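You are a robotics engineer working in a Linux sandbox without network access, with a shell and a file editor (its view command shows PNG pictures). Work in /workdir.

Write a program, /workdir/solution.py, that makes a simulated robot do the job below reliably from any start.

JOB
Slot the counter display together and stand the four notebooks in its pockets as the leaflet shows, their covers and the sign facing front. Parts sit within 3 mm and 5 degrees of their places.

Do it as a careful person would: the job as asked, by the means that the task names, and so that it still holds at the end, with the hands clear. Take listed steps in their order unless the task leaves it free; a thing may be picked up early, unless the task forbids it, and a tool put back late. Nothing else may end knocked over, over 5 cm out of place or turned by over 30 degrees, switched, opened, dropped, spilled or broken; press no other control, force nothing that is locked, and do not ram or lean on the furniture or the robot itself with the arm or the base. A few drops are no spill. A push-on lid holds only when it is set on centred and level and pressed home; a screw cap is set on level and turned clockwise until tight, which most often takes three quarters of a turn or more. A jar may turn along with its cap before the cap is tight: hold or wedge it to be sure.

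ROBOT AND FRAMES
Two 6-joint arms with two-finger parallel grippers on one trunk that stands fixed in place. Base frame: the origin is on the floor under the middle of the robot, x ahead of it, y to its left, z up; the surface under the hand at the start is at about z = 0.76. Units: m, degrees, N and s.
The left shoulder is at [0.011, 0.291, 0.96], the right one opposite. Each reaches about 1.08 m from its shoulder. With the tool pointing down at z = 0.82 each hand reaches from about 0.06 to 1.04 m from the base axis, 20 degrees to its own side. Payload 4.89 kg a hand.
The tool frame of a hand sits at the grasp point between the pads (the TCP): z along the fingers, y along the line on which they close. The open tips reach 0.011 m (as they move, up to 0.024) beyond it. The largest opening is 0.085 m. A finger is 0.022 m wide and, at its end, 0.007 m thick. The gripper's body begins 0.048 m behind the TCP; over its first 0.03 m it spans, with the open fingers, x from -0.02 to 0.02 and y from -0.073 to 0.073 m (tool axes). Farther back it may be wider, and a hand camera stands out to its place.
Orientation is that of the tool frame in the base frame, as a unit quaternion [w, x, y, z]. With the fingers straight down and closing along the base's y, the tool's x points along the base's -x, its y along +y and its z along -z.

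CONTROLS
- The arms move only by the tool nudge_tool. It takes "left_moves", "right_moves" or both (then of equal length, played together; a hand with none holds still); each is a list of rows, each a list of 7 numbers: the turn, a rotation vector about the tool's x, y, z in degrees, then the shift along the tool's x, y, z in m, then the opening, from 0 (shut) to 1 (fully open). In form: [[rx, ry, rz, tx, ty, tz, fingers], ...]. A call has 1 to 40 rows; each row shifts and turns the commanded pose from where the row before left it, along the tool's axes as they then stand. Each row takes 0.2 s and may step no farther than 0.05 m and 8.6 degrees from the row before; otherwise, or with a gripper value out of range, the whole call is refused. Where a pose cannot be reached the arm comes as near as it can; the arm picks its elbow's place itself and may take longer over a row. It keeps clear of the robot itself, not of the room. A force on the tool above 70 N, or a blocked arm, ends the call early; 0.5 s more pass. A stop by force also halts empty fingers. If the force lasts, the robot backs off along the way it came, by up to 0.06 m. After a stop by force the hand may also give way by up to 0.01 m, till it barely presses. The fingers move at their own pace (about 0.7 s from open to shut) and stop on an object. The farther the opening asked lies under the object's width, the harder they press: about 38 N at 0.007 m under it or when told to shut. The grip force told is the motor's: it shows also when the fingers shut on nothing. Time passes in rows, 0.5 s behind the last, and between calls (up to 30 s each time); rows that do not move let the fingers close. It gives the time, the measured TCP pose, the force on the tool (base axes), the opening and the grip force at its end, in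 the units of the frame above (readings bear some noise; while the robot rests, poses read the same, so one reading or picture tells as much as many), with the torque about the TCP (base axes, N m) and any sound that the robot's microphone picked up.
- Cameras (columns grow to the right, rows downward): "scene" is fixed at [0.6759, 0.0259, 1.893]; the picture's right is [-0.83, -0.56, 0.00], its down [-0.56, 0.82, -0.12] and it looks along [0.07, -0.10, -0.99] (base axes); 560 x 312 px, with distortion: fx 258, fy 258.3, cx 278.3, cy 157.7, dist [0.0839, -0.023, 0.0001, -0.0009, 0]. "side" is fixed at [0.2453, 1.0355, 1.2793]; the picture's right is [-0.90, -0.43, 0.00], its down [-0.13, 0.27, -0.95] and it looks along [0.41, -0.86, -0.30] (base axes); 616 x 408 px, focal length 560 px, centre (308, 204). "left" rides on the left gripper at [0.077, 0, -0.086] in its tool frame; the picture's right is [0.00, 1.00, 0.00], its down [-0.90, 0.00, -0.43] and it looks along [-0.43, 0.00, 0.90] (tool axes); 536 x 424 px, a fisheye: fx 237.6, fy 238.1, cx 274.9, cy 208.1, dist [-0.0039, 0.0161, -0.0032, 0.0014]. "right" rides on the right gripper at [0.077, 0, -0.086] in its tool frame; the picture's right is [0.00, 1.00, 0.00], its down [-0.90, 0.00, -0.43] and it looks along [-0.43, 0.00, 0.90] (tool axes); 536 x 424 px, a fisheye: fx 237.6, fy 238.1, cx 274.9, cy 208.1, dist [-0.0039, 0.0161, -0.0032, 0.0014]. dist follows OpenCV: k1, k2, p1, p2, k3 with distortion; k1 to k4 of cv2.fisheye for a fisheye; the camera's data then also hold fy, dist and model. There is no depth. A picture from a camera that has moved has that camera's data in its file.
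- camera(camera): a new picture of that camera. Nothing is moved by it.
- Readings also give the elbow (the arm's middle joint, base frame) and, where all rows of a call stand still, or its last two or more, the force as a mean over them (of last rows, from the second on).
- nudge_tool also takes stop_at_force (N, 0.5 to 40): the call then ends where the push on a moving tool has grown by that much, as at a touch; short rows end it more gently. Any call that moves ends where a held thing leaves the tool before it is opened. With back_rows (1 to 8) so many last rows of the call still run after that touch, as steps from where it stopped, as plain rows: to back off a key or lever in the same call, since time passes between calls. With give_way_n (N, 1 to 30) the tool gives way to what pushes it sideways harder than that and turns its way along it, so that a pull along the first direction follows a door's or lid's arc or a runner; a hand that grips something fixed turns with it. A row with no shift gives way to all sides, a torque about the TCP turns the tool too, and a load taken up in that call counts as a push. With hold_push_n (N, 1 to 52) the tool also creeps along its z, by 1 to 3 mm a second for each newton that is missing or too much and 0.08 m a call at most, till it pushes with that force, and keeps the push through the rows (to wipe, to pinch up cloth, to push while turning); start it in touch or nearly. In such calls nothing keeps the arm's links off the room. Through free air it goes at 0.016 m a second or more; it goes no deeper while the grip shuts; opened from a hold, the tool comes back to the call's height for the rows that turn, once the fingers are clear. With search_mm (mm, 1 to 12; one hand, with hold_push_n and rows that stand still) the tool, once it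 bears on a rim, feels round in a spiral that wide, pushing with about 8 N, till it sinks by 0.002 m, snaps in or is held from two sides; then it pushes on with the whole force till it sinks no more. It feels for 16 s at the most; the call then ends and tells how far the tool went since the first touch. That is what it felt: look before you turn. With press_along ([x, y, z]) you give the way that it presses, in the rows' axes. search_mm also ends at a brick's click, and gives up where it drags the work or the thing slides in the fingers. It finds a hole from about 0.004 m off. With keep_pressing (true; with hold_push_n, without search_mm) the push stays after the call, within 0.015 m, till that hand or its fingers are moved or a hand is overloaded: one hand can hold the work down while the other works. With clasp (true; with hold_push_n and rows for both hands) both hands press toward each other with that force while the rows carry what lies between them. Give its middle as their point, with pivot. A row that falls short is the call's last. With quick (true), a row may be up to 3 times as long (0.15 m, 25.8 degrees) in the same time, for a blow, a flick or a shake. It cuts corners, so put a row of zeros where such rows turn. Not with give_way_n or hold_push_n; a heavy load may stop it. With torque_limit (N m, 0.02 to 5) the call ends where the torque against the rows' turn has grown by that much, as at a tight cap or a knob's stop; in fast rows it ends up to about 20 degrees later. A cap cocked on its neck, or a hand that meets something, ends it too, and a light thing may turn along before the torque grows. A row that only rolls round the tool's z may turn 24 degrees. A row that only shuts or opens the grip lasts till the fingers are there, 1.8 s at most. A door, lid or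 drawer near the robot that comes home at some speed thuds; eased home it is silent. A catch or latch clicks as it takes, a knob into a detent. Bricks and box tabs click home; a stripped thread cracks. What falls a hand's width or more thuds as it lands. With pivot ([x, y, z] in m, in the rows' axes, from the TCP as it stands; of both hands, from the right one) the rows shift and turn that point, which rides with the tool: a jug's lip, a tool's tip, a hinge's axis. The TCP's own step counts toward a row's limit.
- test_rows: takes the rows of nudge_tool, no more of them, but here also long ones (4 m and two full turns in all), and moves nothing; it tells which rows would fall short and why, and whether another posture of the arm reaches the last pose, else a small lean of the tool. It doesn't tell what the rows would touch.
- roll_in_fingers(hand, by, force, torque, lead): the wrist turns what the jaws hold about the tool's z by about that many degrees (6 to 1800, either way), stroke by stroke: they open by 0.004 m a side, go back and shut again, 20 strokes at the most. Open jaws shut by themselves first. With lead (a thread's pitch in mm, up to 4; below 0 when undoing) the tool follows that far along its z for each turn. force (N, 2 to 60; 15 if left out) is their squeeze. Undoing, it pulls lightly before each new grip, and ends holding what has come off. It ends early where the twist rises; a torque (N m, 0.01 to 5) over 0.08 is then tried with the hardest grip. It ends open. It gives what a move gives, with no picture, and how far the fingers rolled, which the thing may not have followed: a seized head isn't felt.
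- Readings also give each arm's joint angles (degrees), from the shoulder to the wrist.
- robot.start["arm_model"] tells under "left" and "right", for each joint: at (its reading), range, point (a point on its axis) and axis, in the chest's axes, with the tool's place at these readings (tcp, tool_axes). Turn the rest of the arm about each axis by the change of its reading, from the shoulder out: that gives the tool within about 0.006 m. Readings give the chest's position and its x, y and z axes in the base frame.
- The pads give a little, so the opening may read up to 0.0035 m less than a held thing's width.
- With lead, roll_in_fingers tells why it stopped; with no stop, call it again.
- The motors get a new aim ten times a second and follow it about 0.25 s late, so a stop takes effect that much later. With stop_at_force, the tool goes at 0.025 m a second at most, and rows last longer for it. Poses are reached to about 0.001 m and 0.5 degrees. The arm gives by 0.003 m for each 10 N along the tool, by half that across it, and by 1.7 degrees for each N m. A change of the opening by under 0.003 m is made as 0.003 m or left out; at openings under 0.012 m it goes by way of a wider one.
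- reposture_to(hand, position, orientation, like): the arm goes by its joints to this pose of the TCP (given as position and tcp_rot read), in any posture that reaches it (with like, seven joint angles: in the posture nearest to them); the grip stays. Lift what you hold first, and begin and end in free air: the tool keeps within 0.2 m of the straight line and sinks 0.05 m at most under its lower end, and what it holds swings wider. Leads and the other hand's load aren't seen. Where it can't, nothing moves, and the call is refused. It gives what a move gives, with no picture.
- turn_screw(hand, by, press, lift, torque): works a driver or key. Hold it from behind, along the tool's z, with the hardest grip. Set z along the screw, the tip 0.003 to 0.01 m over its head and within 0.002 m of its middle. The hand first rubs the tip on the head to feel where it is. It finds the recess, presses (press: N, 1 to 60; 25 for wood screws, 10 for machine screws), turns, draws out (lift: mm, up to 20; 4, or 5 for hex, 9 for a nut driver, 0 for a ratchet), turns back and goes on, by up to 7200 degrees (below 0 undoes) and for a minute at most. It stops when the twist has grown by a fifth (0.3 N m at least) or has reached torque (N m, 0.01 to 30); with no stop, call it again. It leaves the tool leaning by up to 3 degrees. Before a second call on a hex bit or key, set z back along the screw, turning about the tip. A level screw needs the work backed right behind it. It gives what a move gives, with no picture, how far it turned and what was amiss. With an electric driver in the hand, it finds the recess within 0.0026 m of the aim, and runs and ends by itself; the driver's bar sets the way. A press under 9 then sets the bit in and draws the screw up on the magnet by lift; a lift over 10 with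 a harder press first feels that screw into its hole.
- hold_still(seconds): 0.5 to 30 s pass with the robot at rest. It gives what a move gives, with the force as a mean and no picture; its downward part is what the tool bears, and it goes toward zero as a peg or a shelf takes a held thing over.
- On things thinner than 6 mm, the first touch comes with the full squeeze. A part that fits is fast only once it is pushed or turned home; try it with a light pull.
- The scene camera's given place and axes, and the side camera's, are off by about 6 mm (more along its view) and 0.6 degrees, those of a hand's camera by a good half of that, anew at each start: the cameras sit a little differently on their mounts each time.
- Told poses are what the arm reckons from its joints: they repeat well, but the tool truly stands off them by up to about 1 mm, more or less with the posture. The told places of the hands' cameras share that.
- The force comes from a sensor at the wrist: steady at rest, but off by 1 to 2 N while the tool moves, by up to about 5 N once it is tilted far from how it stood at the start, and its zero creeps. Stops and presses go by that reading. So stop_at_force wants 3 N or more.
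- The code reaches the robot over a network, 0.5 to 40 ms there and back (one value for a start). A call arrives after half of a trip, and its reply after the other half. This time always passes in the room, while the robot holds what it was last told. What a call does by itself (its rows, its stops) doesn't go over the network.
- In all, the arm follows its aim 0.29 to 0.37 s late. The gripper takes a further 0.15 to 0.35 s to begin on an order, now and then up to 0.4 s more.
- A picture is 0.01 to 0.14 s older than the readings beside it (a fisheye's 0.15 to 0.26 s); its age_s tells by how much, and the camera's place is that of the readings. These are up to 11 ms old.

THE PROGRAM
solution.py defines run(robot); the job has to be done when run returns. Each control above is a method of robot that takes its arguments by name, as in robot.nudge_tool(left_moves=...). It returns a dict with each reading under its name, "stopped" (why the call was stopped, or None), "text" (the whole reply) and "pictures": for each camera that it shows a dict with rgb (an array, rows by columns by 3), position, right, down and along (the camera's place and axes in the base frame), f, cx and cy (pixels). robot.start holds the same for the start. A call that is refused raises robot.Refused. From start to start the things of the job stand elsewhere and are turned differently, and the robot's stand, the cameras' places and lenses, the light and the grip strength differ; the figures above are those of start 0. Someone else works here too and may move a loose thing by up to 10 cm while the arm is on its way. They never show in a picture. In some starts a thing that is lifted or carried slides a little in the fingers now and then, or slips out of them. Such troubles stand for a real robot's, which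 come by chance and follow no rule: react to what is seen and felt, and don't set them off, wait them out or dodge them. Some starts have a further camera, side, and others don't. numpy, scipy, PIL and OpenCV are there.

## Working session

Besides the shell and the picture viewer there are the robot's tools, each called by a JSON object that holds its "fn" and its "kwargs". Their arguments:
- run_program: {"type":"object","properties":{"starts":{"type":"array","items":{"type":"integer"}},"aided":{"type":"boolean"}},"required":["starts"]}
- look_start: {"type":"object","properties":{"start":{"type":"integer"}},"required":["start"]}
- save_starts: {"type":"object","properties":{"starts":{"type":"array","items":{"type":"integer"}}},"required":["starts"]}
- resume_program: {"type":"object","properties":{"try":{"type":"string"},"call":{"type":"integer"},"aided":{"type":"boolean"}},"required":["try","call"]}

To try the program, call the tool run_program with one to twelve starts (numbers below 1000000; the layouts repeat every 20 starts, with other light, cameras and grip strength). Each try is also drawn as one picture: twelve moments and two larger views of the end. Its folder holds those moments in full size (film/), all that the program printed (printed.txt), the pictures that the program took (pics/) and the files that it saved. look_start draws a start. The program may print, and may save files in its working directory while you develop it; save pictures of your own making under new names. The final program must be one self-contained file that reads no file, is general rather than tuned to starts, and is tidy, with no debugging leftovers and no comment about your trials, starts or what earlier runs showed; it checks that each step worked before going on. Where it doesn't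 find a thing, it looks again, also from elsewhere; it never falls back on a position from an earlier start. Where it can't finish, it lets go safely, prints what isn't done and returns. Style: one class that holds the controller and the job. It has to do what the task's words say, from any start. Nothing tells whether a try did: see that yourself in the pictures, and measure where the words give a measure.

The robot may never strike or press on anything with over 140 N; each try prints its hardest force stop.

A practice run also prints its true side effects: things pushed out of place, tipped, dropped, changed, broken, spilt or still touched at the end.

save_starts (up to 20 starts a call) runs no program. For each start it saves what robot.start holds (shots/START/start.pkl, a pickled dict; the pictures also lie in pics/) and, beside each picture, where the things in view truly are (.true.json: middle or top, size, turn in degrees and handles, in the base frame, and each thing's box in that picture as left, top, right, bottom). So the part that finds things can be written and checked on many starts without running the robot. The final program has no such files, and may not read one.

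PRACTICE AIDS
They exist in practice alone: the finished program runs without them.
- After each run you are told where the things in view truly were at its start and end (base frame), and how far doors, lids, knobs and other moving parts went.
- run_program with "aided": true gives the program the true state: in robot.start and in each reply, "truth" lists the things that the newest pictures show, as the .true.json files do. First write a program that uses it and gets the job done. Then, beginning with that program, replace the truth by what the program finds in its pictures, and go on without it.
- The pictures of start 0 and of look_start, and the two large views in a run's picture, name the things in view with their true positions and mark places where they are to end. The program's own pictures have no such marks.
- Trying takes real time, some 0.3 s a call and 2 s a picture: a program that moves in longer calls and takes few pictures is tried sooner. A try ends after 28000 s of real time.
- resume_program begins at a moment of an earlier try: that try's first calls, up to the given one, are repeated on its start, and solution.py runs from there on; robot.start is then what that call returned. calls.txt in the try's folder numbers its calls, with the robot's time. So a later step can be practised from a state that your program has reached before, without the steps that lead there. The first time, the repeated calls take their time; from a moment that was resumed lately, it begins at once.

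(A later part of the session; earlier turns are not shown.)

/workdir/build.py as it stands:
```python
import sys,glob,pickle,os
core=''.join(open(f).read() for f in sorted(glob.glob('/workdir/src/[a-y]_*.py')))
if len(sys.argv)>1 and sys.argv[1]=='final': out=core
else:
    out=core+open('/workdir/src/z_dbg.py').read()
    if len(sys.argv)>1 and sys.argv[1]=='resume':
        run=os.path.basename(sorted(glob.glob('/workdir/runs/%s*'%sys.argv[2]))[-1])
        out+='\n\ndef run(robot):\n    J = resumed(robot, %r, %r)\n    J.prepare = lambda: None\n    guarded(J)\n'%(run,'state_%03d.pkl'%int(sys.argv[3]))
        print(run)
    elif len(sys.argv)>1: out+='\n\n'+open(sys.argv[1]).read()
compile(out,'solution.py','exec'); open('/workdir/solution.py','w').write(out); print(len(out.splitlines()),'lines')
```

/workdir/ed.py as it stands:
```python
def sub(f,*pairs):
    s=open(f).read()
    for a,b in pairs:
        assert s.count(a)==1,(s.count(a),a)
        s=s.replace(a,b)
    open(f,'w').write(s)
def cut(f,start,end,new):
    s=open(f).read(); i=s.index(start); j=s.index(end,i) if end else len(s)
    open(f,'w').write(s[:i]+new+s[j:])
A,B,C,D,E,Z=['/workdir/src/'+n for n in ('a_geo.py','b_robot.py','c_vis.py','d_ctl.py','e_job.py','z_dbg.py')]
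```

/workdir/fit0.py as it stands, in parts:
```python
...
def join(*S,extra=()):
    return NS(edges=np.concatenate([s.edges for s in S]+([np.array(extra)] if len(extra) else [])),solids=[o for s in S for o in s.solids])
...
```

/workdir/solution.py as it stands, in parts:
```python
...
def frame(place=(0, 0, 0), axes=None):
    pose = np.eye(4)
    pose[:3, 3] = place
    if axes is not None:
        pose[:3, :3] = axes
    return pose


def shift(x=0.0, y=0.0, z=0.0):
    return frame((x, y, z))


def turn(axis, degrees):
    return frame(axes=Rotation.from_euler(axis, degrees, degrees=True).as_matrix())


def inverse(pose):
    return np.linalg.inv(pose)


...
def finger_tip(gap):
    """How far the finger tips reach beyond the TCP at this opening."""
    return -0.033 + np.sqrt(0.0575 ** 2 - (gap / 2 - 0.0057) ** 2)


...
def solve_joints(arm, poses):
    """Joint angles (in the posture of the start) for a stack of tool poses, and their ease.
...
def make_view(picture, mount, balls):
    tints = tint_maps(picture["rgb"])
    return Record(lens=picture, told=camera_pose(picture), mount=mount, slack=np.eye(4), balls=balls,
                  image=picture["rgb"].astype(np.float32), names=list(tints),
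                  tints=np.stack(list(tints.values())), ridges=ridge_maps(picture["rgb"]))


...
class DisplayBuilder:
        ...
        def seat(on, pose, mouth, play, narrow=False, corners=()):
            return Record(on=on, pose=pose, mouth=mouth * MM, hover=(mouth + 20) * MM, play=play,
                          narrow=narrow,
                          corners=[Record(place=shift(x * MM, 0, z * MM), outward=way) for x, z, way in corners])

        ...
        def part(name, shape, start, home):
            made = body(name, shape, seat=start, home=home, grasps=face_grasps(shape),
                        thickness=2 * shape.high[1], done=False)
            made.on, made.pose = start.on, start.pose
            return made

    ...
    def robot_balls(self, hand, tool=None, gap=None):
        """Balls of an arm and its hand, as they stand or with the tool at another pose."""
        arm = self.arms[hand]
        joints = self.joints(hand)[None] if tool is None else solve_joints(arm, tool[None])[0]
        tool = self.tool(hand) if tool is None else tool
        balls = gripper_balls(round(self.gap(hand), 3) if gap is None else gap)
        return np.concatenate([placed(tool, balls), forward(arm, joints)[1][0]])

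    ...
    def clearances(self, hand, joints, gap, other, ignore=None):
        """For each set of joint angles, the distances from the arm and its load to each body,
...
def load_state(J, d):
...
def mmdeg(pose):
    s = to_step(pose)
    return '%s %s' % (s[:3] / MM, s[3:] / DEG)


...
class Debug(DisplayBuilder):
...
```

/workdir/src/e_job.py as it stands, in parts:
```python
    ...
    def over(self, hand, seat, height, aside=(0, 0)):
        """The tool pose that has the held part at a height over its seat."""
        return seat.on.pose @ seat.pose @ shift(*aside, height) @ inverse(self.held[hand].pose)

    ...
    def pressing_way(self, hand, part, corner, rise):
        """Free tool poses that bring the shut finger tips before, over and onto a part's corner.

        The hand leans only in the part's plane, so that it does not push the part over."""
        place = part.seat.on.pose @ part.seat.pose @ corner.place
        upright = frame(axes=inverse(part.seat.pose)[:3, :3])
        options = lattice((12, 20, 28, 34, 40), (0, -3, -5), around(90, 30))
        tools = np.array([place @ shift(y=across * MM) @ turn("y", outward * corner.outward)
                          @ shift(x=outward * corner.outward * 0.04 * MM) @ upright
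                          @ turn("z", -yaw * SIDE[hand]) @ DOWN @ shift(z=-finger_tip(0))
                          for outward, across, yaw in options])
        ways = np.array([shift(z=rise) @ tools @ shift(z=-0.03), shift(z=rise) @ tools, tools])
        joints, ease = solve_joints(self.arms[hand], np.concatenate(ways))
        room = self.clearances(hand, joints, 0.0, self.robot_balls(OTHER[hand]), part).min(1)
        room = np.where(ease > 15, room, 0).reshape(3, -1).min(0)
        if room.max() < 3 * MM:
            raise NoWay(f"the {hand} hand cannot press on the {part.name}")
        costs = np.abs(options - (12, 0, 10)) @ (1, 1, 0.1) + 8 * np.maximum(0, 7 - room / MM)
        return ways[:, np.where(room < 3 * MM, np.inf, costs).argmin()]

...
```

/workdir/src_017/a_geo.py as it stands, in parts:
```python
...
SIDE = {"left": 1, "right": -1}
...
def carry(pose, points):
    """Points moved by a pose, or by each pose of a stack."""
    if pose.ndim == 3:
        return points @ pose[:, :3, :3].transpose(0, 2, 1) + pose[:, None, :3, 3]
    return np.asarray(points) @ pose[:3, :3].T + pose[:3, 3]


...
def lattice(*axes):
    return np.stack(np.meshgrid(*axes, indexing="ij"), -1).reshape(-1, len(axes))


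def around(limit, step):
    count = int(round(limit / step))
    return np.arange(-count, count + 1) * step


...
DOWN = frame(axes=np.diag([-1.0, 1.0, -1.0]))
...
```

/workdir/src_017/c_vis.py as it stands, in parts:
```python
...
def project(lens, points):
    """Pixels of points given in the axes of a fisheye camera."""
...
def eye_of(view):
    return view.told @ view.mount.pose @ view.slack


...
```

{"fn": "run_program", "kwargs": {"starts": [4,6,7,17,18,19], "aided": true}}

```text
start 4: the program ran to its end; ended at 456 s after 181 calls; force stops 0; side effects: none; picture: runs/020_start4/film.png
truly, at the start (base frame, m): plywood cheek middle [0.695, -0.102, 0.816], turned -101.0 degrees; plywood cheek middle [0.688, -0.141, 0.816], turned -101.0 degrees; plywood cheek middle [0.68, -0.181, 0.816], turned -101.0 degrees; low cross panel middle [0.624, 0.401, 0.795], turned -108.0 degrees; medium cross panel middle [0.672, 0.385, 0.808], turned -108.0 degrees; tall cross panel middle [0.719, 0.37, 0.82], turned -108.0 degrees; display sign middle [0.764, 0.356, 0.881], turned -108.0 degrees; green display notebook middle [0.815, -0.297, 0.841], turned -114.0 degrees; purple display notebook middle [0.861, -0.317, 0.841], turned -114.0 degrees; red display notebook middle [0.906, -0.338, 0.841], turned -114.0 degrees; orange display notebook middle [0.952, -0.359, 0.841], turned -114.0 degrees; cheek holder middle [0.688, -0.141, 0.773], turned -101.0 degrees; notebook holder middle [0.883, -0.328, 0.781], turned -114.0 degrees; panel holder middle [0.696, 0.378, 0.775], turned -108.0 degrees; display base middle [0.8, 0.07, 0.785], turned -90.0 degrees
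truly, at the end (base frame, m): plywood cheek middle [0.8, 0.173, 0.812], turned -91.0 degrees; plywood cheek middle [0.8, 0.071, 0.812], turned -90.0 degrees; plywood cheek middle [0.8, -0.032, 0.812], turned -90.0 degrees; low cross panel middle [0.768, 0.071, 0.809], turned -90.0 degrees; medium cross panel middle [0.672, 0.385, 0.808], turned -108.0 degrees; tall cross panel middle [0.72, 0.37, 0.82], turned -108.0 degrees; display sign middle [0.764, 0.356, 0.881], turned -108.0 degrees; green display notebook middle [0.815, -0.297, 0.841], turned -114.0 degrees; purple display notebook middle [0.861, -0.317, 0.841], turned -114.0 degrees; red display notebook middle [0.906, -0.338, 0.841], turned -114.0 degrees; orange display notebook middle [0.952, -0.359, 0.841], turned -114.0 degrees; panel holder middle [0.696, 0.378, 0.775], turned -108.0 degrees
[162  407s] !!! FAIL LookupError('the left hand cannot press on the low panel')
the left hand cannot press on the low panel; trying again
[170  430s] !!! FAIL LookupError('the left hand cannot press on the low panel')
the left hand cannot press on the low panel; trying again
[175  441s] !!! FAIL LookupError('the left hand cannot press on the low panel')
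the left hand cannot press on the low panel; trying again
[179  450s] !!! FAIL LookupError('the left hand cannot press on the low panel')
Giving up: the left hand cannot press on the low panel.
Not in place: low panel, medium panel, tall panel, green notebook, red notebook, purple notebook, orange notebook, sign
[181  456s] END

start 6: the program ran to its end; ended at 1123 s after 438 calls; force stops 0; side effects: none; picture: runs/020_start6/film.png
truly, at the start (base frame, m): plywood cheek middle [0.643, -0.174, 0.816], turned -92.0 degrees; plywood cheek middle [0.642, -0.214, 0.816], turned -92.0 degrees; plywood cheek middle [0.641, -0.254, 0.816], turned -92.0 degrees; low cross panel middle [0.665, 0.323, 0.795], turned -85.0 degrees; medium cross panel middle [0.714, 0.327, 0.808], turned -85.0 degrees; tall cross panel middle [0.764, 0.332, 0.82], turned -85.0 degrees; display sign middle [0.811, 0.336, 0.881], turned -85.0 degrees; green display notebook middle [0.719, -0.391, 0.841], turned -88.0 degrees; purple display notebook middle [0.769, -0.389, 0.841], turned -88.0 degrees; red display notebook middle [0.819, -0.387, 0.841], turned -88.0 degrees; orange display notebook middle [0.868, -0.386, 0.841], turned -88.0 degrees; notebook holder middle [0.794, -0.388, 0.781], turned -88.0 degrees; cheek holder middle [0.642, -0.214, 0.773], turned -92.0 degrees; panel holder middle [0.739, 0.33, 0.775], turned -85.0 degrees; display base middle [0.75, 0.02, 0.785], turned -90.0 degrees
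truly, at the end (base frame, m): plywood cheek middle [0.75, 0.12, 0.812], turned -90.0 degrees; plywood cheek middle [0.75, 0.017, 0.812], turned -90.0 degrees; plywood cheek middle [0.751, -0.086, 0.812], turned -90.0 degrees; low cross panel middle [0.718, 0.017, 0.808], turned -90.0 degrees; medium cross panel middle [0.734, 0.017, 0.82], turned -90.0 degrees; tall cross panel middle [0.75, 0.017, 0.833], turned -90.0 degrees; display sign middle [0.78, 0.017, 0.893], turned -90.0 degrees; green display notebook middle [0.728, -0.035, 0.853], turned -90.0 degrees; purple display notebook middle [0.741, -0.034, 0.883], turned -90.0 degrees; red display notebook middle [0.727, 0.068, 0.853], turned -90.0 degrees; orange display notebook middle [0.743, 0.067, 0.883], turned -90.0 degrees; cheek holder middle [0.642, -0.215, 0.773], turned -92.0 degrees
The display is complete.
[438 1123s] END

start 7: the program ran to its end; ended at 1188 s after 461 calls; force stops 0; side effects: none; picture: runs/020_start7/film.png
truly, at the start (base frame, m): plywood cheek middle [0.721, -0.057, 0.816], turned -75.0 degrees; plywood cheek middle [0.732, -0.095, 0.816], turned -75.0 degrees; plywood cheek middle [0.743, -0.134, 0.816], turned -75.0 degrees; low cross panel middle [0.531, 0.427, 0.795], turned -88.0 degrees; medium cross panel middle [0.581, 0.429, 0.808], turned -88.0 degrees; tall cross panel middle [0.631, 0.431, 0.82], turned -88.0 degrees; display sign middle [0.678, 0.433, 0.881], turned -88.0 degrees; green display notebook middle [0.591, -0.236, 0.841], turned -99.0 degrees; purple display notebook middle [0.64, -0.245, 0.841], turned -99.0 degrees; red display notebook middle [0.69, -0.253, 0.841], turned -99.0 degrees; orange display notebook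 middle [0.739, -0.261, 0.841], turned -99.0 degrees; panel holder middle [0.606, 0.43, 0.775], turned -88.0 degrees; notebook holder middle [0.665, -0.249, 0.781], turned -99.0 degrees; display base middle [0.7, 0.12, 0.785], turned -90.0 degrees; cheek holder middle [0.732, -0.095, 0.773], turned -75.0 degrees
truly, at the end (base frame, m): plywood cheek middle [0.7, 0.222, 0.812], turned -90.0 degrees; plywood cheek middle [0.7, 0.119, 0.812], turned -90.0 degrees; plywood cheek middle [0.7, 0.016, 0.812], turned -90.0 degrees; low cross panel middle [0.668, 0.12, 0.808], turned -90.0 degrees; medium cross panel middle [0.684, 0.12, 0.82], turned -90.0 degrees; tall cross panel middle [0.7, 0.12, 0.833], turned -90.0 degrees; display sign middle [0.73, 0.12, 0.893], turned -90.0 degrees; green display notebook middle [0.676, 0.069, 0.853], turned -90.0 degrees; purple display notebook middle [0.692, 0.068, 0.883], turned -90.0 degrees; red display notebook middle [0.677, 0.169, 0.853], turned -90.0 degrees; orange display notebook middle [0.693, 0.171, 0.883], turned -90.0 degrees; panel holder middle [0.606, 0.43, 0.775], turned -88.0 degrees; notebook holder middle [0.665, -0.249, 0.781], turned -100.0 degrees
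[386  993s] !!! get_past True
The display is complete.
[461 1188s] END

start 17: the program ran to its end; ended at 442 s after 172 calls; force stops 0; side effects: none; picture: runs/020_start17/film.png
truly, at the start (base frame, m): plywood cheek middle [0.662, -0.049, 0.816], turned -96.0 degrees; plywood cheek middle [0.658, -0.089, 0.816], turned -96.0 degrees; plywood cheek middle [0.654, -0.129, 0.816], turned -96.0 degrees; low cross panel middle [0.544, 0.441, 0.795], turned -114.0 degrees; medium cross panel middle [0.59, 0.421, 0.808], turned -114.0 degrees; tall cross panel middle [0.635, 0.401, 0.82], turned -114.0 degrees; display sign middle [0.678, 0.382, 0.881], turned -114.0 degrees; green display notebook middle [0.625, -0.229, 0.841], turned -102.0 degrees; purple display notebook middle [0.674, -0.24, 0.841], turned -102.0 degrees; red display notebook middle [0.723, -0.251, 0.841], turned -102.0 degrees; orange display notebook middle [0.772, -0.261, 0.841], turned -102.0 degrees; panel holder middle [0.613, 0.411, 0.775], turned -114.0 degrees; display base middle [0.7, 0.12, 0.785], turned -90.0 degrees; cheek holder middle [0.658, -0.089, 0.773], turned -96.0 degrees; notebook holder middle [0.699, -0.245, 0.781], turned -102.0 degrees
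truly, at the end (base frame, m): plywood cheek middle [0.7, 0.223, 0.812], turned -90.0 degrees; plywood cheek middle [0.7, 0.121, 0.812], turned -90.0 degrees; plywood cheek middle [0.7, 0.017, 0.812], turned -90.0 degrees; low cross panel middle [0.668, 0.12, 0.808], turned -90.0 degrees; medium cross panel middle [0.59, 0.421, 0.808], turned -114.0 degrees; tall cross panel middle [0.636, 0.401, 0.82], turned -114.0 degrees; display sign middle [0.678, 0.382, 0.881], turned -114.0 degrees; green display notebook middle [0.625, -0.229, 0.841], turned -102.0 degrees; purple display notebook middle [0.674, -0.24, 0.841], turned -102.0 degrees; red display notebook middle [0.723, -0.251, 0.841], turned -102.0 degrees; orange display notebook middle [0.772, -0.261, 0.841], turned -102.0 degrees; panel holder middle [0.613, 0.411, 0.775], turned -114.0 degrees; notebook holder middle [0.699, -0.245, 0.781], turned -102.0 degrees
[153  392s] !!! FAIL LookupError('the left hand cannot press on the low panel')
the left hand cannot press on the low panel; trying again
[161  417s] !!! FAIL LookupError('the left hand cannot press on the low panel')
the left hand cannot press on the low panel; trying again
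[165  426s] !!! FAIL LookupError('the left hand cannot press on the low panel')
the left hand cannot press on the low panel; trying again
[169  435s] !!! FAIL LookupError('the left hand cannot press on the low panel')
Giving up: the left hand cannot press on the low panel.
Not in place: low panel, medium panel, tall panel, green notebook, red notebook, purple notebook, orange notebook, sign
[172  442s] END

start 18: the program ran to its end; ended at 1188 s after 458 calls; force stops 0; side effects: none; picture: runs/020_start18/film.png
truly, at the start (base frame, m): plywood cheek middle [0.753, -0.178, 0.816], turned -82.0 degrees; plywood cheek middle [0.759, -0.217, 0.816], turned -82.0 degrees; plywood cheek middle [0.764, -0.257, 0.816], turned -82.0 degrees; low cross panel middle [0.617, 0.321, 0.795], turned -78.0 degrees; medium cross panel middle [0.666, 0.331, 0.808], turned -78.0 degrees; tall cross panel middle [0.715, 0.341, 0.82], turned -78.0 degrees; display sign middle [0.761, 0.35, 0.881], turned -78.0 degrees; green display notebook middle [0.634, -0.364, 0.841], turned -105.0 degrees; purple display notebook middle [0.682, -0.376, 0.841], turned -105.0 degrees; red display notebook middle [0.731, -0.389, 0.841], turned -105.0 degrees; orange display notebook middle [0.779, -0.401, 0.841], turned -105.0 degrees; notebook holder middle [0.707, -0.383, 0.781], turned -105.0 degrees; cheek holder middle [0.759, -0.217, 0.773], turned -82.0 degrees; panel holder middle [0.69, 0.336, 0.775], turned -78.0 degrees; display base middle [0.8, 0.02, 0.785], turned -90.0 degrees
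truly, at the end (base frame, m): plywood cheek middle [0.8, 0.121, 0.812], turned -90.0 degrees; plywood cheek middle [0.8, 0.019, 0.812], turned -90.0 degrees; plywood cheek middle [0.8, -0.084, 0.812], turned -90.0 degrees; low cross panel middle [0.768, 0.019, 0.808], turned -90.0 degrees; medium cross panel middle [0.784, 0.019, 0.82], turned -90.0 degrees; tall cross panel middle [0.8, 0.019, 0.833], turned -90.0 degrees; display sign middle [0.83, 0.019, 0.893], turned -90.0 degrees; green display notebook middle [0.775, -0.032, 0.853], turned -90.0 degrees; purple display notebook middle [0.792, -0.035, 0.883], turned -90.0 degrees; red display notebook middle [0.776, 0.069, 0.853], turned -90.0 degrees; orange display notebook middle [0.791, 0.07, 0.883], turned -90.0 degrees; panel holder middle [0.691, 0.336, 0.775], turned -78.0 degrees; notebook holder middle [0.705, -0.382, 0.781], turned -104.0 degrees
[209  546s] !!! FAIL RuntimeError('the medium panel does not go home')
the medium panel does not go home; trying again
[394 1012s] !!! get_past True
The display is complete.
[458 1188s] END

start 19: the program ran to its end; ended at 148 s after 46 calls; force stops 0; side effects: none; picture: runs/020_start19/film.png
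truly, at the start (base frame, m): plywood cheek middle [0.738, -0.207, 0.816], turned -97.0 degrees; plywood cheek middle [0.733, -0.247, 0.816], turned -97.0 degrees; plywood cheek middle [0.728, -0.286, 0.816], turned -97.0 degrees; low cross panel middle [0.615, 0.262, 0.795], turned -91.0 degrees; medium cross panel middle [0.665, 0.261, 0.808], turned -91.0 degrees; tall cross panel middle [0.715, 0.261, 0.82], turned -91.0 degrees; display sign middle [0.762, 0.26, 0.881], turned -91.0 degrees; green display notebook middle [0.709, -0.431, 0.841], turned -82.0 degrees; purple display notebook middle [0.759, -0.424, 0.841], turned -82.0 degrees; red display notebook middle [0.808, -0.417, 0.841], turned -82.0 degrees; orange display notebook middle [0.858, -0.409, 0.841], turned -82.0 degrees; panel holder middle [0.69, 0.261, 0.775], turned -91.0 degrees; display base middle [0.8, -0.03, 0.785], turned -90.0 degrees; cheek holder middle [0.733, -0.247, 0.773], turned -97.0 degrees; notebook holder middle [0.783, -0.42, 0.781], turned -82.0 degrees
truly, at the end (base frame, m): plywood cheek middle [0.865, 0.129, 0.772], turned 89.0 degrees; plywood cheek middle [0.733, -0.246, 0.816], turned -97.0 degrees; plywood cheek middle [0.728, -0.286, 0.816], turned -97.0 degrees; low cross panel middle [0.615, 0.262, 0.795], turned -91.0 degrees; medium cross panel middle [0.665, 0.261, 0.808], turned -91.0 degrees; tall cross panel middle [0.715, 0.261, 0.82], turned -91.0 degrees; display sign middle [0.762, 0.26, 0.881], turned -91.0 degrees; green display notebook middle [0.709, -0.431, 0.841], turned -82.0 degrees; purple display notebook middle [0.759, -0.424, 0.841], turned -82.0 degrees; red display notebook middle [0.808, -0.417, 0.841], turned -82.0 degrees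; orange display notebook middle [0.858, -0.409, 0.841], turned -82.0 degrees; display base middle [0.8, -0.03, 0.785], turned -90.0 degrees; panel holder middle [0.69, 0.261, 0.775], turned -91.0 degrees; leaflet middle [1.077, 0.024, 0.893], turned -99.0 degrees; cheek holder middle [0.733, -0.246, 0.773], turned -97.0 degrees
[ 45  118s] !!! FAIL RuntimeError('the left cheek left the fingers')
the left cheek left the fingers; trying again
[ 45  118s] !!! FAIL LookupError('the left cheek is lost')
the left cheek is lost; trying again
[ 45  118s] !!! FAIL LookupError('the left cheek is lost')
the left cheek is lost; trying again
[ 45  118s] !!! FAIL LookupError('the left cheek is lost')
Giving up: the left cheek is lost.
the right hand finds no free way
Not in place: left cheek, middle cheek, right cheek, low panel, medium panel, tall panel, green notebook, red notebook, purple notebook, orange notebook, sign
[ 46  118s] END
```

```bash
cd /workdir && for s in 6 7 18; do echo "== $s"; grep -h "press \|before\|final\|!!!" runs/020_start$s/log.txt | cut -c1-200; done; grep -A12 "MOVE low" runs/020_start4/log.txt | head -30 | cut -c1-220;  tail -22 runs/020_start19/log.txt | cut -c1-220
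```

```text
== 6
[ 62  153s] press 0.009 True right -2.5 d [-0.01  0.5 ] F [-0.8  0.5 10.9] 
[ 94  231s] press 0.009 True right -2.9 d [-0.31  1.08] F [-2.5 -0.1 12.7] 
[126  303s] press 0.009 True right -3.4 d [0.07 0.36] F [-2.6 -0.1 11.1] 
[162  404s] press 0.009 True left -1.2 d [1.07 0.91] F [-1.8  2.8 14.9] right -2.0 d [ 0.47 -0.2 ] F [ 0.1 -3.  13.1] 
[198  504s] press 0.009 True left -0.3 d [0.55 3.87] F [-1.5 11.4 15.6] right -0.7 d [0.02 0.58] F [-2.5  1.6 18.1] 
[268  673s] press 0.009 True left -1.3 d [0.76 1.31] F [-0.7  6.6 17.9] right -2.1 d [-0.48  1.82] F [-1.6  2.3 15.4] 
[407 1045s] press 0.009 True left -0.5 d [-0.61  0.21] F [ 0.8  1.5 17.4] right -1.1 d [-0.27  0.12] F [ 0.5 -0.9 14.2] 
[414 1058s] before left cheek [ 0. -1.  0.] tilt 1 [0.764, 0.86]
[414 1058s] before middle cheek [ 0. -1.  0.] tilt 1 [0.764, 0.86]
[414 1058s] before right cheek [ 1. -1.  0.] tilt 1 [0.764, 0.86]
[414 1058s] before low panel [ 0.  -1.   0.5] tilt 2 [0.78, 0.835]
[414 1058s] before medium panel [ 0. -1.  3.] tilt 2 [0.782, 0.864]
[414 1058s] before tall panel [ 0.  -1.   0.5] tilt 1 [0.78, 0.885]
[414 1058s] before green notebook [ 2.25 -1.5   0.  ] tilt 0 [0.78, 0.926]
[414 1058s] before red notebook [ 1.25 -1.5   0.  ] tilt 0 [0.78, 0.926]
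[414 1058s] before purple notebook [-0.75 -0.5   0.  ] tilt 0 [0.81, 0.956]
[414 1058s] before orange notebook [ 1.25 -2.5   0.  ] tilt 0 [0.81, 0.956]
[414 1058s] before sign [ 1.  -1.   0.5] tilt 0 [0.78, 1.005]
[420 1078s] press 0.009 True left 0.1 d [0.55 0.78] F [ 1.   3.9 18.7] right -0.8 d [ 0.47 -1.41] F [-1.1 -3.8 14.5] 
[427 1095s] press 0.009 True left -0.2 d [0.1  1.08] F [ 0.6  3.5 17.3] right -1.3 d [0.81 0.32] F [-2.3 -1.  20.1] 
[433 1111s] press 0.009 True left -0.2 d [0.72 0.83] F [ 1.   3.8 19. ] right -1.3 d [ 0.06 -0.3 ] F [-1.3 -3.5 17.9] 
[438 1123s] final left cheek [ 0. -1.  0.] tilt 1 [0.764, 0.86]
[438 1123s] final middle cheek [ 0. -1.  0.] tilt 1 [0.764, 0.86]
[438 1123s] final right cheek [ 1. -1.  0.] tilt 1 [0.764, 0.86]
[438 1123s] final low panel [ 0.  -1.   0.5] tilt 1 [0.78, 0.835]
[438 1123s] final medium panel [ 0. -1. -0.] tilt 2 [0.78, 0.86]
[438 1123s] final tall panel [ 0.  -1.   0.5] tilt 1 [0.78, 0.885]
[438 1123s] final green notebook [ 2.25 -1.5   0.  ] tilt 0 [0.78, 0.926]
[438 1123s] final red notebook [ 1.25 -1.5   0.  ] tilt 0 [0.78, 0.926]
[438 1123s] final purple notebook [-0.75 -0.5   0.  ] tilt 0 [0.81, 0.956]
[438 1123s] final orange notebook [ 1.25 -2.5   0.  ] tilt 0 [0.81, 0.956]
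[438 1123s] final sign [ 0.  -1.   0.5] tilt 0 [0.78, 1.005]
== 7
[ 72  183s] press 0.009 True right -2.6 d [-0.25  0.89] F [-4.6  0.3 12.3] 
[107  266s] press 0.009 True right -3.0 d [-0.34  0.88] F [-3.8  0.5  9.6] 
[138  338s] press 0.009 True right -3.0 d [-0.39  0.48] F [-2.3  0.8  8.8] 
[180  455s] press 0.009 True left -0.6 d [0.13 0.12] F [-3.2 -0.5 17.1] right -1.3 d [0.25 0.22] F [-2.5 -1.6 15.6] 
[217  562s] press 0.009 True left -0.3 d [-0.25  1.04] F [-3.3  3.6 18.3] right -0.8 d [-0.42  1.74] F [-2.6  2.  15.2] 
[276  730s] press 0.009 True left 0.3 d [1.4  0.63] F [ 1.2  0.6 16.7] right -0.3 d [0.74 0.34] F [-1.2 -0.3 14.7] 
[386  993s] !!! get_past True
[428 1106s] press 0.009 True left -0.3 d [0.13 0.32] F [ 0.  -0.3 16.1] right -0.6 d [-0.55 -0.17] F [-0.1 -0.4 15.7] 
[435 1120s] before left cheek [ 0. -1.  0.] tilt 2 [0.764, 0.86]
[435 1120s] before middle cheek [ 0. -1.  0.] tilt 1 [0.764, 0.86]
[435 1120s] before right cheek [ 0. -1.  0.] tilt 1 [0.764, 0.86]
[435 1120s] before low panel [0.  0.  0.5] tilt 1 [0.78, 0.837]
[435 1120s] before medium panel [ 0.  0. -0.] tilt 1 [0.78, 0.86]
[435 1120s] before tall panel [0.  0.  3.5] tilt 1 [0.783, 0.89]
[435 1120s] before green notebook [0.25 0.5  0.  ] tilt 0 [0.78, 0.926]
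[435 1120s] before red notebook [ 1.25 -2.5   0.  ] tilt 0 [0.78, 0.926]
[435 1120s] before purple notebook [ 0.25 -0.5   0.  ] tilt 0 [0.81, 0.956]
[435 1120s] before orange notebook [ 1.25 -0.5   0.  ] tilt 0 [0.81, 0.956]
[435 1120s] before sign [1.  0.  0.5] tilt 0 [0.78, 1.005]
[441 1140s] press 0.009 True left -1.1 d [1.03 1.  ] F [ 0.3  0.7 12.8] right -1.0 d [ 0.6  -0.87] F [-0.1 -4.2 15.2] 
[447 1155s] press 0.009 True left -1.1 d [0.07 0.67] F [ 0.3  0.6 13.7] right -0.8 d [ 0.64 -1.1 ] F [-1.3 -3.3 12.8] 
[453 1169s] press 0.009 True left -1.1 d [0.41 0.99] F [ 0.3 -0.7 13.4] right -1.1 d [ 0.38 -1.14] F [-3.  -4.8 16.5] 
[461 1188s] final left cheek [ 0. -1.  0.] tilt 2 [0.764, 0.86]
[461 1188s] final middle cheek [ 0. -1.  0.] tilt 1 [0.764, 0.86]
[461 1188s] final right cheek [ 0. -1.  0.] tilt 1 [0.764, 0.86]
[461 1188s] final low panel [0.  0.  0.5] tilt 1 [0.78, 0.835]
[461 1188s] final medium panel [ 0.  0. -0.] tilt 1 [0.78, 0.86]
[461 1188s] final tall panel [0.  0.  0.5] tilt 0 [0.78, 0.886]
[461 1188s] final green notebook [0.25 0.5  0.  ] tilt 0 [0.78, 0.926]
[461 1188s] final red notebook [ 1.25 -2.5   0.  ] tilt 0 [0.78, 0.926]
[461 1188s] final purple notebook [ 0.25 -0.5   0.  ] tilt 0 [0.81, 0.956]
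[461 1188s] final orange notebook [ 1.25 -0.5   0.  ] tilt 0 [0.81, 0.956]
[461 1188s] final sign [0.  0.  0.5] tilt 0 [0.78, 1.005]
== 18
[ 60  162s] press 0.009 True right -2.3 d [0.59 0.1 ] F [-1.2  0.1 10.2] 
[ 91  238s] press 0.009 True right -3.3 d [-0.37  1.11] F [-3.2  0.5  9. ] 
[124  315s] press 0.009 True right -3.1 d [ 0.29 -0.09] F [-2.6  0.1 11.1] 
[165  426s] press 0.009 True left -1.1 d [0.51 1.05] F [-2.   4.5 15.7] right 0.7 d [0.28 0.26] F [-4.5 -0.9 18.6] 
[206  540s] press 0.009 False left 3.5 d [-0.17  2.74] F [-3.3  5.9 20.6] right 2.0 d [ 0.32 -0.15] F [-0.9 -1.3 18.2] 
[207  542s] press 0.015 False left 1.0 d [-0.07  3.34] F [-3.1  9.4 26.7] right 1.7 d [0.62 0.55] F [-5.2 -0.8 29. ] 
[209  546s] !!! FAIL RuntimeError('the medium panel does not go home')
[219  576s] press 0.009 True right 0.7 d [0.06 0.82] F [-1.8  2.9 16.2] left 0.8 d [0.16 1.02] F [-3.2  2.6 16.6] 
[286  740s] press 0.009 True left 0.5 d [0.83 0.37] F [-0.8  1.8 16.1] right 0.8 d [0.69 0.27] F [ 0.   1.4 17. ] 
[394 1012s] !!! get_past True
[430 1115s] press 0.009 True left -0.0 d [-0.65  2.67] F [-0.1  5.2 13.1] right 0.7 d [-0.18  1.88] F [ 0.2  4.8 18.3] 
[436 1127s] before left cheek [ 0. -1.  0.] tilt 2 [0.764, 0.86]
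[436 1127s] before middle cheek [ 0. -1.  0.] tilt 1 [0.764, 0.86]
[436 1127s] before right cheek [ 0. -1.  0.] tilt 1 [0.764, 0.86]
[436 1127s] before low panel [0.  0.  1.5] tilt 2 [0.78, 0.837]
[436 1127s] before medium panel [0. 0. 2.] tilt 1 [0.782, 0.863]
[436 1127s] before tall panel [ 0.  -1.   2.5] tilt 1 [0.782, 0.888]
[436 1127s] before green notebook [-0.75  0.5   0.  ] tilt 0 [0.78, 0.926]
[436 1127s] before red notebook [ 0.25 -1.5   0.  ] tilt 0 [0.78, 0.926]
[436 1127s] before purple notebook [ 0.25 -2.5   0.  ] tilt 0 [0.81, 0.956]
[436 1127s] before orange notebook [-0.75 -0.5   0.  ] tilt 0 [0.81, 0.956]
[436 1127s] before sign [-0.  -1.   0.5] tilt 0 [0.78, 1.005]
[441 1144s] press 0.009 True left -1.3 d [0.36 0.99] F [-0.4  4.3 13.7] right 0.3 d [ 0.85 -0.3 ] F [-1.3 -1.2 17.1] 
[447 1160s] press 0.009 True left -1.2 d [0.3  0.96] F [-1.4  4.7 14.3] right 0.2 d [0.69 0.5 ] F [-2.2  1.2 18.7] 
[453 1175s] press 0.009 True left -1.7 d [0.34 0.88] F [-2.2  1.8 14.4] right 0.5 d [ 0.73 -0.46] F [-3.5 -0.5 16.6] 
[458 1188s] final left cheek [ 0. -1.  0.] tilt 2 [0.764, 0.86]
[458 1188s] final middle cheek [0. 0. 0.] tilt 1 [0.764, 0.86]
[458 1188s] final right cheek [0. 0. 0.] tilt 1 [0.764, 0.86]
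[458 1188s] final low panel [0.  0.  0.5] tilt 2 [0.78, 0.835]
[458 1188s] final medium panel [ 0.  0. -0.] tilt 1 [0.78, 0.86]
[458 1188s] final tall panel [0.  0.  0.5] tilt 0 [0.78, 0.885]
[458 1188s] final green notebook [-0.75  0.5   0.  ] tilt 0 [0.78, 0.926]
[458 1188s] final red notebook [ 0.25 -1.5   0.  ] tilt 0 [0.78, 0.926]
[458 1188s] final purple notebook [ 0.25 -2.5   0.  ] tilt 0 [0.81, 0.956]
[458 1188s] final orange notebook [-0.75 -0.5   0.  ] tilt 0 [0.81, 0.956]
[458 1188s] final sign [-0.   0.   0.5] tilt 0 [0.78, 1.005]
[140  344s] === MOVE low panel to base left x -20 z 0 lean 0 flip 1 cost 0.37
[143  354s] locate panel rack True agree [0.94 0.76] sup [0.77 0.9  0.77 0.81 0.74] moved [-0.91  0.78 -1.15] [0.01 0.11 0.07] vs truth [ 0.03 -0.45 -1.34] yaw 0.5 tilt 0 case 28
[146  362s] locate panel rack True agree [0.93 0.75] sup [0.69 0.89 0.87 0.8  0.  ] moved [ 0.03 -0.16  0.  ] [-0.01 -0.01 -0.03] vs truth [-0.13 -0.43 -1.34] yaw 0.4 tilt 0 case 29
[149  368s] grip left x -20 z 0 lean 0 flip 1 gap 4.0 force 22.3
[154  387s] hold low panel vs seat [ 0.26 -0.06 67.63] [-0.04 -0.74 -0.17] | in hand [0.18 0.49 0.93] [-0.17 -0.35  0.02] | holder [ 0.44 -0.01  0.53] [0.03 0.21 0.16] sup 0.71 0.75 case 30
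[157  389s] hold low panel vs seat [-0.28 -0.05 49.41] [ 0.11 -0.06 -0.14] | in hand [ 0.03 -0.1  -0.07] [0.02 0.09 0.08] | holder [ 0.04 -0.06  0.32] [-0.02  0.06 -0.02] sup 0.80 0.66 case 31
[158  392s] lower 4 vs seat [-0.29  0.16 37.81] [ 0.11 -0.06  0.02] dF [-0.8  0.   0.3]
[159  397s] lower 13 vs seat [-0.56 -0.13  0.07] [ 0.11 -0.22 -0.14] dF [-0.5  1.   5.7]
[161  402s]   send left 13 {'stop_at_force': 4} err [ 0.83 -0.54  2.3 ] [ 0.09 -0.45  0.08] F [ 0.1  0.  -0.7] gap 12.1  []
[162  407s] !!! FAIL LookupError('the left hand cannot press on the low panel')
[162  407s] === MOVE low panel to base left x 20 z 0 lean 0 flip 0 cost 0.32
[164  412s] locate base True agree [0.87 0.58] sup [0.55 0.71 0.44 0.6  0.54] moved [-0.38  0.56 -0.27] [-0.01 -0.2  -0.35] vs truth [ 0.11  0.45 -0.71] yaw -0.3 tilt 0 case 32
[167  422s] way right low panel z [-0.    0.21 -0.98] y [0.5  0.84 0.18] tip [ -32.   -112.47   74.9 ] room [26.78 18.87  6.99]
[170  430s] !!! FAIL LookupError('the left hand cannot press on the low panel')
[170  430s] === MOVE low panel to base right x 20 z 0 lean 0 flip 1 cost 0.34
[172  433s] locate base True agree [0.92 0.71] sup [0.84 0.83 0.6  0.77 0.65] moved [ 0.12  0.15 -0.58] [-0.03 -0.05  0.09] vs truth [ 0.21  0.61 -1.29] yaw -0.2 tilt 0 case 33
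[173  436s] way right low panel z [ 0.    0.21 -0.98] y [-0.5   0.85  0.18] tip [ -35.   -112.47   74.9 ] room [26.88 20.35  6.75]
[175  441s] !!! FAIL LookupError('the left hand cannot press on the low panel')
[175  441s] === MOVE low panel to base left x 20 z 0 lean 0 flip 0 cost 0.35
[177  445s] locate base True agree [0.91 0.71] sup [0.84 0.82 0.61 0.77 0.69] moved [ 0.43 -0.15 -0.07] [ 0.    0.06 -0.05] vs truth [ 0.67  0.46 -1.36] yaw -0.2 tilt 0 case 34
[177  445s] way right low panel z [-0.    0.21 -0.98] y [0.   0.98 0.21] tip [ -37.   -112.47   74.9 ] room [27.57 20.58  6.96]
[179  450s] !!! FAIL LookupError('the left hand cannot press on the low panel')
[181  456s] final left cheek [ 0. -0.  0.] tilt 0 [0.764, 0.86]
[181  456s] final middle cheek [0. 1. 0.] tilt 1 [0.764, 0.86]
[181  456s] final right cheek [0. 1. 0.] tilt 2 [0.764, 0.861]
[181  456s] final low panel [0.  1.  1.5] tilt 1 [0.78, 0.837]
[181  456s] final medium panel [-16.   1. -11.] tilt 1 [0.78, 0.837]
[181  456s] final tall panel [-32.    1.  -23.5] tilt 1 [0.78, 0.837]
[181  456s] final green notebook [  39.25 -315.5   -12.  ] tilt 0 [0.768, 0.914]
[181  456s] final red notebook [  39.25 -418.5   -12.  ] tilt 0 [0.768, 0.914]
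[ 40  102s] locate cheek rack True agree [0.78 0.67] sup [0.44 0.74 0.8  0.71] moved [-0.52  0.42  0.41] [-0.02  0.03 -0.1 ] vs truth [-0.67  1.84 -1.66] yaw -0.3 tilt 0 case 11
[ 43  109s] grip right x 12 z -7 lean 15 flip 0 gap 4.1 force 28.9
[ 45  118s]   send right 31 {} err [ -3.68   0.02 -16.73] [-0.06  0.02  0.05] F [-0.4  0.1  1.1] gap 0.0 stopped in row 26 (right hand): the held thing left the tool; the commanded pose is now the measured one []
[ 45  118s] !!! FAIL RuntimeError('the left cheek left the fingers')
[ 45  118s] === MOVE left cheek to base left x 6 z -15 lean 0 flip 0 cost 0.07
[ 45  118s] !!! FAIL LookupError('the left cheek is lost')
[ 45  118s] === MOVE left cheek to base left x 6 z -15 lean 0 flip 0 cost 0.07
[ 45  118s] !!! FAIL LookupError('the left cheek is lost')
[ 45  118s] === MOVE left cheek to base left x 6 z -15 lean 0 flip 0 cost 0.07
[ 45  118s] !!! FAIL LookupError('the left cheek is lost')
[ 46  118s] final left cheek [ 65.  56. -40.] tilt 105 [0.751, 0.792]
[ 46  118s] final middle cheek [ 65. 159. -40.] tilt 105 [0.751, 0.792]
[ 46  118s] final right cheek [ -67. -113.    4.] tilt 0 [0.768, 0.864]
[ 46  118s] final low panel [-53.  291.   12.5] tilt 0 [0.768, 0.873]
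[ 46  118s] final medium panel [-69. 291.  -0.] tilt 0 [0.768, 0.873]
[ 46  118s] final tall panel [-85.  291.  -12.5] tilt 0 [0.768, 0.873]
[ 46  118s] final green notebook [  32.25 -335.5   -12.  ] tilt 0 [0.768, 0.914]
[ 46  118s] final red notebook [  82.25 -430.5   -12.  ] tilt 0 [0.768, 0.914]
[ 46  118s] final purple notebook [  66.25 -327.5   -42.  ] tilt 0 [0.768, 0.914]
[ 46  118s] final orange notebook [  66.25 -430.5   -42.  ] tilt 0 [0.768, 0.914]
[ 46  118s] final sign [-68.  290.  -11.5] tilt 2 [0.768, 0.993]
[ 46  118s] END
```

```bash
cd /workdir && cat > dl.py <<'EOF'
import sys, pickle, glob, numpy as np, cv2, importlib.util
spec = importlib.util.spec_from_file_location('sol', '/workdir/solution.py'); S = importlib.util.module_from_spec(spec); spec.loader.exec_module(S)
def load(prefix, state='state_end.pkl'):
    run = sorted(glob.glob('/workdir/runs/%s' % prefix) or glob.glob('/workdir/runs/%s*' % prefix))[-1]
    class R: pass
    r = R(); r.start = pickle.load(open(run + '/start.pkl', 'rb')); r.Refused = KeyError; r.n = r.t = 0; r.truth = None
    J = S.Debug(r); J.run_dir = run
    d = pickle.load(open(run + '/' + state, 'rb'))
    S.load_state(J, d.get('before', d))
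    return J, d
def view(J, index):
    d = pickle.load(open('%s/view_%03d.pkl' % (J.run_dir, index), 'rb'))
    lens = dict(d['lens'], rgb=cv2.imdecode(d['lens']['rgb'], 1))
    v = S.make_view(lens, J.mounts[d['hand']], d['balls']); v.truth = d['truth']; v.index = index
    return v
EOF
python3 - <<'EOF'
from dl import *
from dl import S
MM=1e-3
for run,st in (('020_start4','state_162.pkl'),('020_start17','state_153.pkl')):
    J,_=load(run,st); part=J.parts[3]; hand='left'; corner=part.home.corners[0]; rise=0.018
    place = part.seat.on.pose @ part.seat.pose @ corner.place
    upright = S.frame(axes=S.inverse(part.seat.pose)[:3, :3])
    print([b.name for b in J.bodies if b is not part], S.mmdeg(S.inverse(part.seat.on.pose @ part.seat.pose)@part.pose))
    for outward in (0,6,12,20):
      for yaw in (-60,0,60):
        t=place @ S.turn("y", outward * corner.outward) @ upright @ S.turn("z", -yaw) @ S.DOWN @ S.shift(z=-S.finger_tip(0))
        w=np.array([S.shift(z=rise) @ t @ S.shift(z=-0.03), S.shift(z=rise) @ t, t])
        j,e=S.solve_joints(J.arms[hand],w); c=J.clearances(hand,j,0.0,J.robot_balls('right'),part)
        print(outward,yaw,e,c.min(1)/MM,c.argmin(1))
EOF
```

```text
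['base', 'panel rack', 'medium panel', 'tall panel', 'sign', 'notebook rack', 'green notebook', 'red notebook', 'purple notebook', 'orange notebook', 'cheek rack', 'left cheek', 'middle cheek', 'right cheek'] [-0.56 -0.13  0.07] [ 0.11 -0.22 -0.14]
0 -60 [69.24 70.92 69.84] [19.26 18.82  5.85] [ 4 11 11]
0 0 [69.24 70.92 69.84] [19.96 17.38  2.25] [ 4 11 11]
0 60 [69.24 70.92 69.84] [ -6.18 -19.33 -19.34] [4 4 4]
6 -60 [71.59 71.86 70.74] [ 7.72 10.77  6.3 ] [ 4  4 11]
6 0 [71.59 71.86 70.74] [16.3  15.48  2.63] [ 4  4 11]
6 60 [71.59 71.86 70.74] [-10.55 -15.36 -15.36] [4 4 4]
12 -60 [65.96 65.97 65.97] [-3.03  2.86  2.8 ] [4 4 4]
12 0 [65.96 65.97 65.97] [6.29 4.23 2.76] [4 4 4]
12 60 [65.96 65.97 65.97] [ -9.89 -12.22 -12.22] [4 4 4]
20 -60 [57.96 57.96 57.96] [-8.27 -8.   -8.  ] [4 4 4]
20 0 [57.96 57.96 57.96] [-4.36 -5.38 -7.38] [4 4 4]
20 60 [57.96 57.96 57.96] [-10.95 -16.63 -16.63] [4 4 4]
['base', 'panel rack', 'medium panel', 'tall panel', 'sign', 'notebook rack', 'green notebook', 'red notebook', 'purple notebook', 'orange notebook', 'cheek rack', 'left cheek', 'middle cheek', 'right cheek'] [-0.39  0.34 -0.8 ] [ 0.22 -0.23 -0.16]
0 -60 [69.78 67.96 67.02] [1.98 2.07 2.08] [4 4 4]
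0 0 [69.78 67.96 67.02] [11.97 11.55  2.52] [ 4  4 11]
0 60 [69.78 67.96 67.02] [ -2.19 -10.88 -10.67] [4 4 4]
6 -60 [68.11 66.45 65.53] [-8.94 -6.03 -6.04] [4 4 4]
6 0 [68.11 66.45 65.53] [5.08 3.14 2.1 ] [4 4 4]
6 60 [68.11 66.45 65.53] [ -2.22 -15.77 -15.99] [4 4 4]
12 -60 [65.92 65.08 64.17] [-9.22 -8.57 -8.36] [4 4 4]
12 0 [65.92 65.08 64.17] [-2.09 -4.36 -5.09] [4 4 4]
12 60 [65.92 65.08 64.17] [ -1.29 -12.58 -12.37] [4 4 4]
20 -60 [58.   57.97 57.97] [-11.85 -13.05 -15.71] [4 4 4]
20 0 [58.   57.97 57.97] [-11.9  -13.1  -15.76] [4 4 4]
20 60 [58.   57.97 57.97] [-11.93 -13.13 -15.79] [4 4 4]
```

```bash
cd /workdir && python3 - <<'EOF'
from ed import *
sub(E,('''        options = lattice((12, 20, 28, 34, 40), (0, -3, -5), around(90, 30))
        tools = np.array([place @ shift(y=across * MM) @ turn("y", outward * corner.outward)
                          @ shift(x=outward * corner.outward * 0.04 * MM) @ upright
                          @ turn("z", -yaw * SIDE[hand]) @ DOWN @ shift(z=-finger_tip(0))
                          for outward, across, yaw in options])
''','''        options = lattice((0, 12, 20, 28, 34, 40), (0, -3, -5), around(90, 30))
        tools = np.array([place @ shift(y=across * MM) @ turn("y", lean * corner.outward)
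                          @ shift(x=(0.04 * lean if lean else -20) * corner.outward * MM) @ upright
                          @ turn("z", -yaw * SIDE[hand]) @ DOWN @ shift(z=-finger_tip(0))
                          for lean, across, yaw in options])
'''),
('''        The hand leans only in the part's plane, so that it does not push the part over."""''',
'''        The hand leans only in the part's plane, so that it does not push the part over;
        an upright hand bears on the top edge beside the corner."""'''))
EOF
python3 build.py; python3 - <<'EOF'
from dl import *
for run,st in (('020_start4','state_162.pkl'),('020_start17','state_153.pkl')):
    J,_=load(run,st); part=J.parts[3]
    J.pressing_way('left',part,part.home.corners[0],0.018)
print('\n'.join(S.LOG))
EOF
grep -n "press" t_plan.py | head
```

```text
1856 lines
[  0    0s] way left low panel z [-0. -0. -1.] y [ 0.5   0.87 -0.  ] tip [-32.  92.  75.] room [24.22 18.8   6.69]
[  0    0s] way left low panel z [-0. -0. -1.] y [ 0.5   0.87 -0.  ] tip [-35.  92.  75.] room [19.79 15.85  7.49]
28:    def press(s,tools,force): s.lines(tools); s.pr=''.join('%d'%np.degrees(np.arccos(-t[2,2]))+'°' for t in tools.values()); return 0
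50:        for p in J.panels[2::-1]: J.press_home(p); out+=' '+J.pr
```

View /workdir/runs/020_start19/film.png

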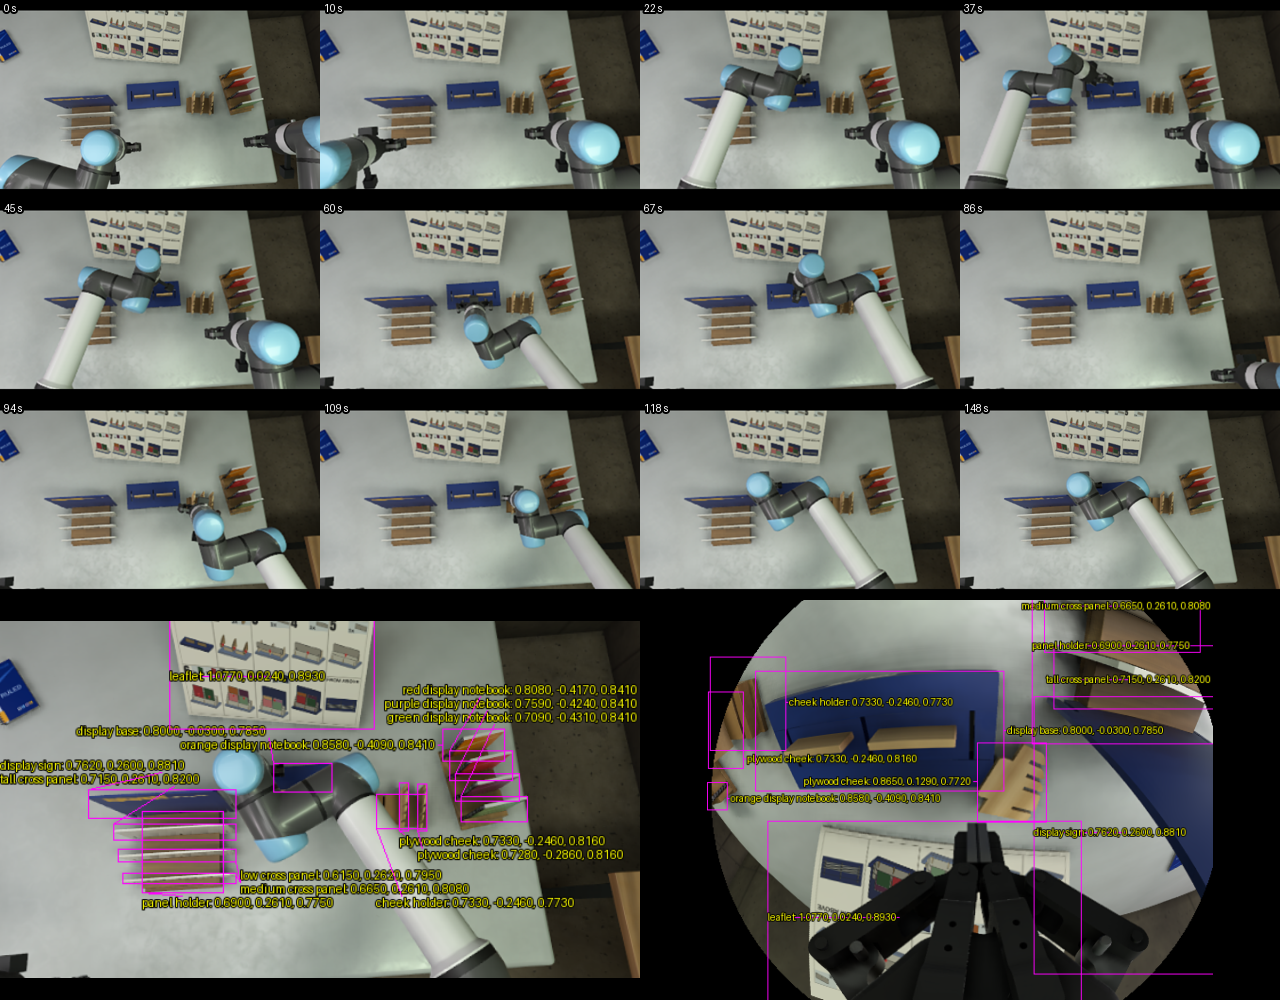

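```bash
cd /workdir && python3 - <<'EOF'
from dl import *
import os
# rectify faces of notebooks and sign from many saved views
tiles={}
for run in ('020_start6','020_start7','020_start18'):
    for f in sorted(glob.glob('runs/%s/case_*_hold.pkl'%run)):
        J,d=load(run,os.path.basename(f)); S.load_state(J,d['after'])
        part=J.held[d['hand']].part
        if 'notebook' not in part.name and part.name!='sign': continue
        for vi in d['views']:
            v=view(J,vi); eye=S.eye_of(v); loc=S.carry(S.inverse(part.pose),eye[:3,3])
            side=np.sign(loc[1]); q=abs(loc[1])/np.linalg.norm(loc-(0,0,part.shape.high[2]/2))
            key=(part.name,side)
            if q<0.4 or (key in tiles and tiles[key][0]>q): continue
            w=part.shape.high[0]+0.005; H=part.shape.high[2]
            xs=np.linspace(-w,w,int(2*w/0.0006 if part.name!='sign' else 2*w/0.001)); zs=np.linspace(H+0.005,-0.005,260)
            X,Z=np.meshgrid(xs,zs); P=np.stack([X,0*X+side*part.shape.high[1],Z],-1).reshape(-1,3)
            px=S.project(v.lens,S.carry(S.inverse(eye)@part.pose,P)).reshape(260,-1,2).astype(np.float32)
            im=cv2.remap(v.lens['rgb'],px[...,0],px[...,1],cv2.INTER_CUBIC)
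            cv2.putText(im,'%s %d'%(part.name[:4],side),(2,12),0,0.45,(255,255,0),1)
            tiles[key]=(q,im)
print({k:round(v[0],2) for k,v in tiles.items()})
cv2.imwrite('faces.png',np.hstack([tiles[k][1] for k in sorted(tiles)])[...,::-1])
EOF
```

```text
{('sign', np.float64(-1.0)): np.float64(0.9), ('green notebook', np.float64(-1.0)): np.float64(0.87), ('red notebook', np.float64(-1.0)): np.float64(0.92), ('purple notebook', np.float64(-1.0)): np.float64(0.93), ('orange notebook', np.float64(-1.0)): np.float64(0.93)}
```

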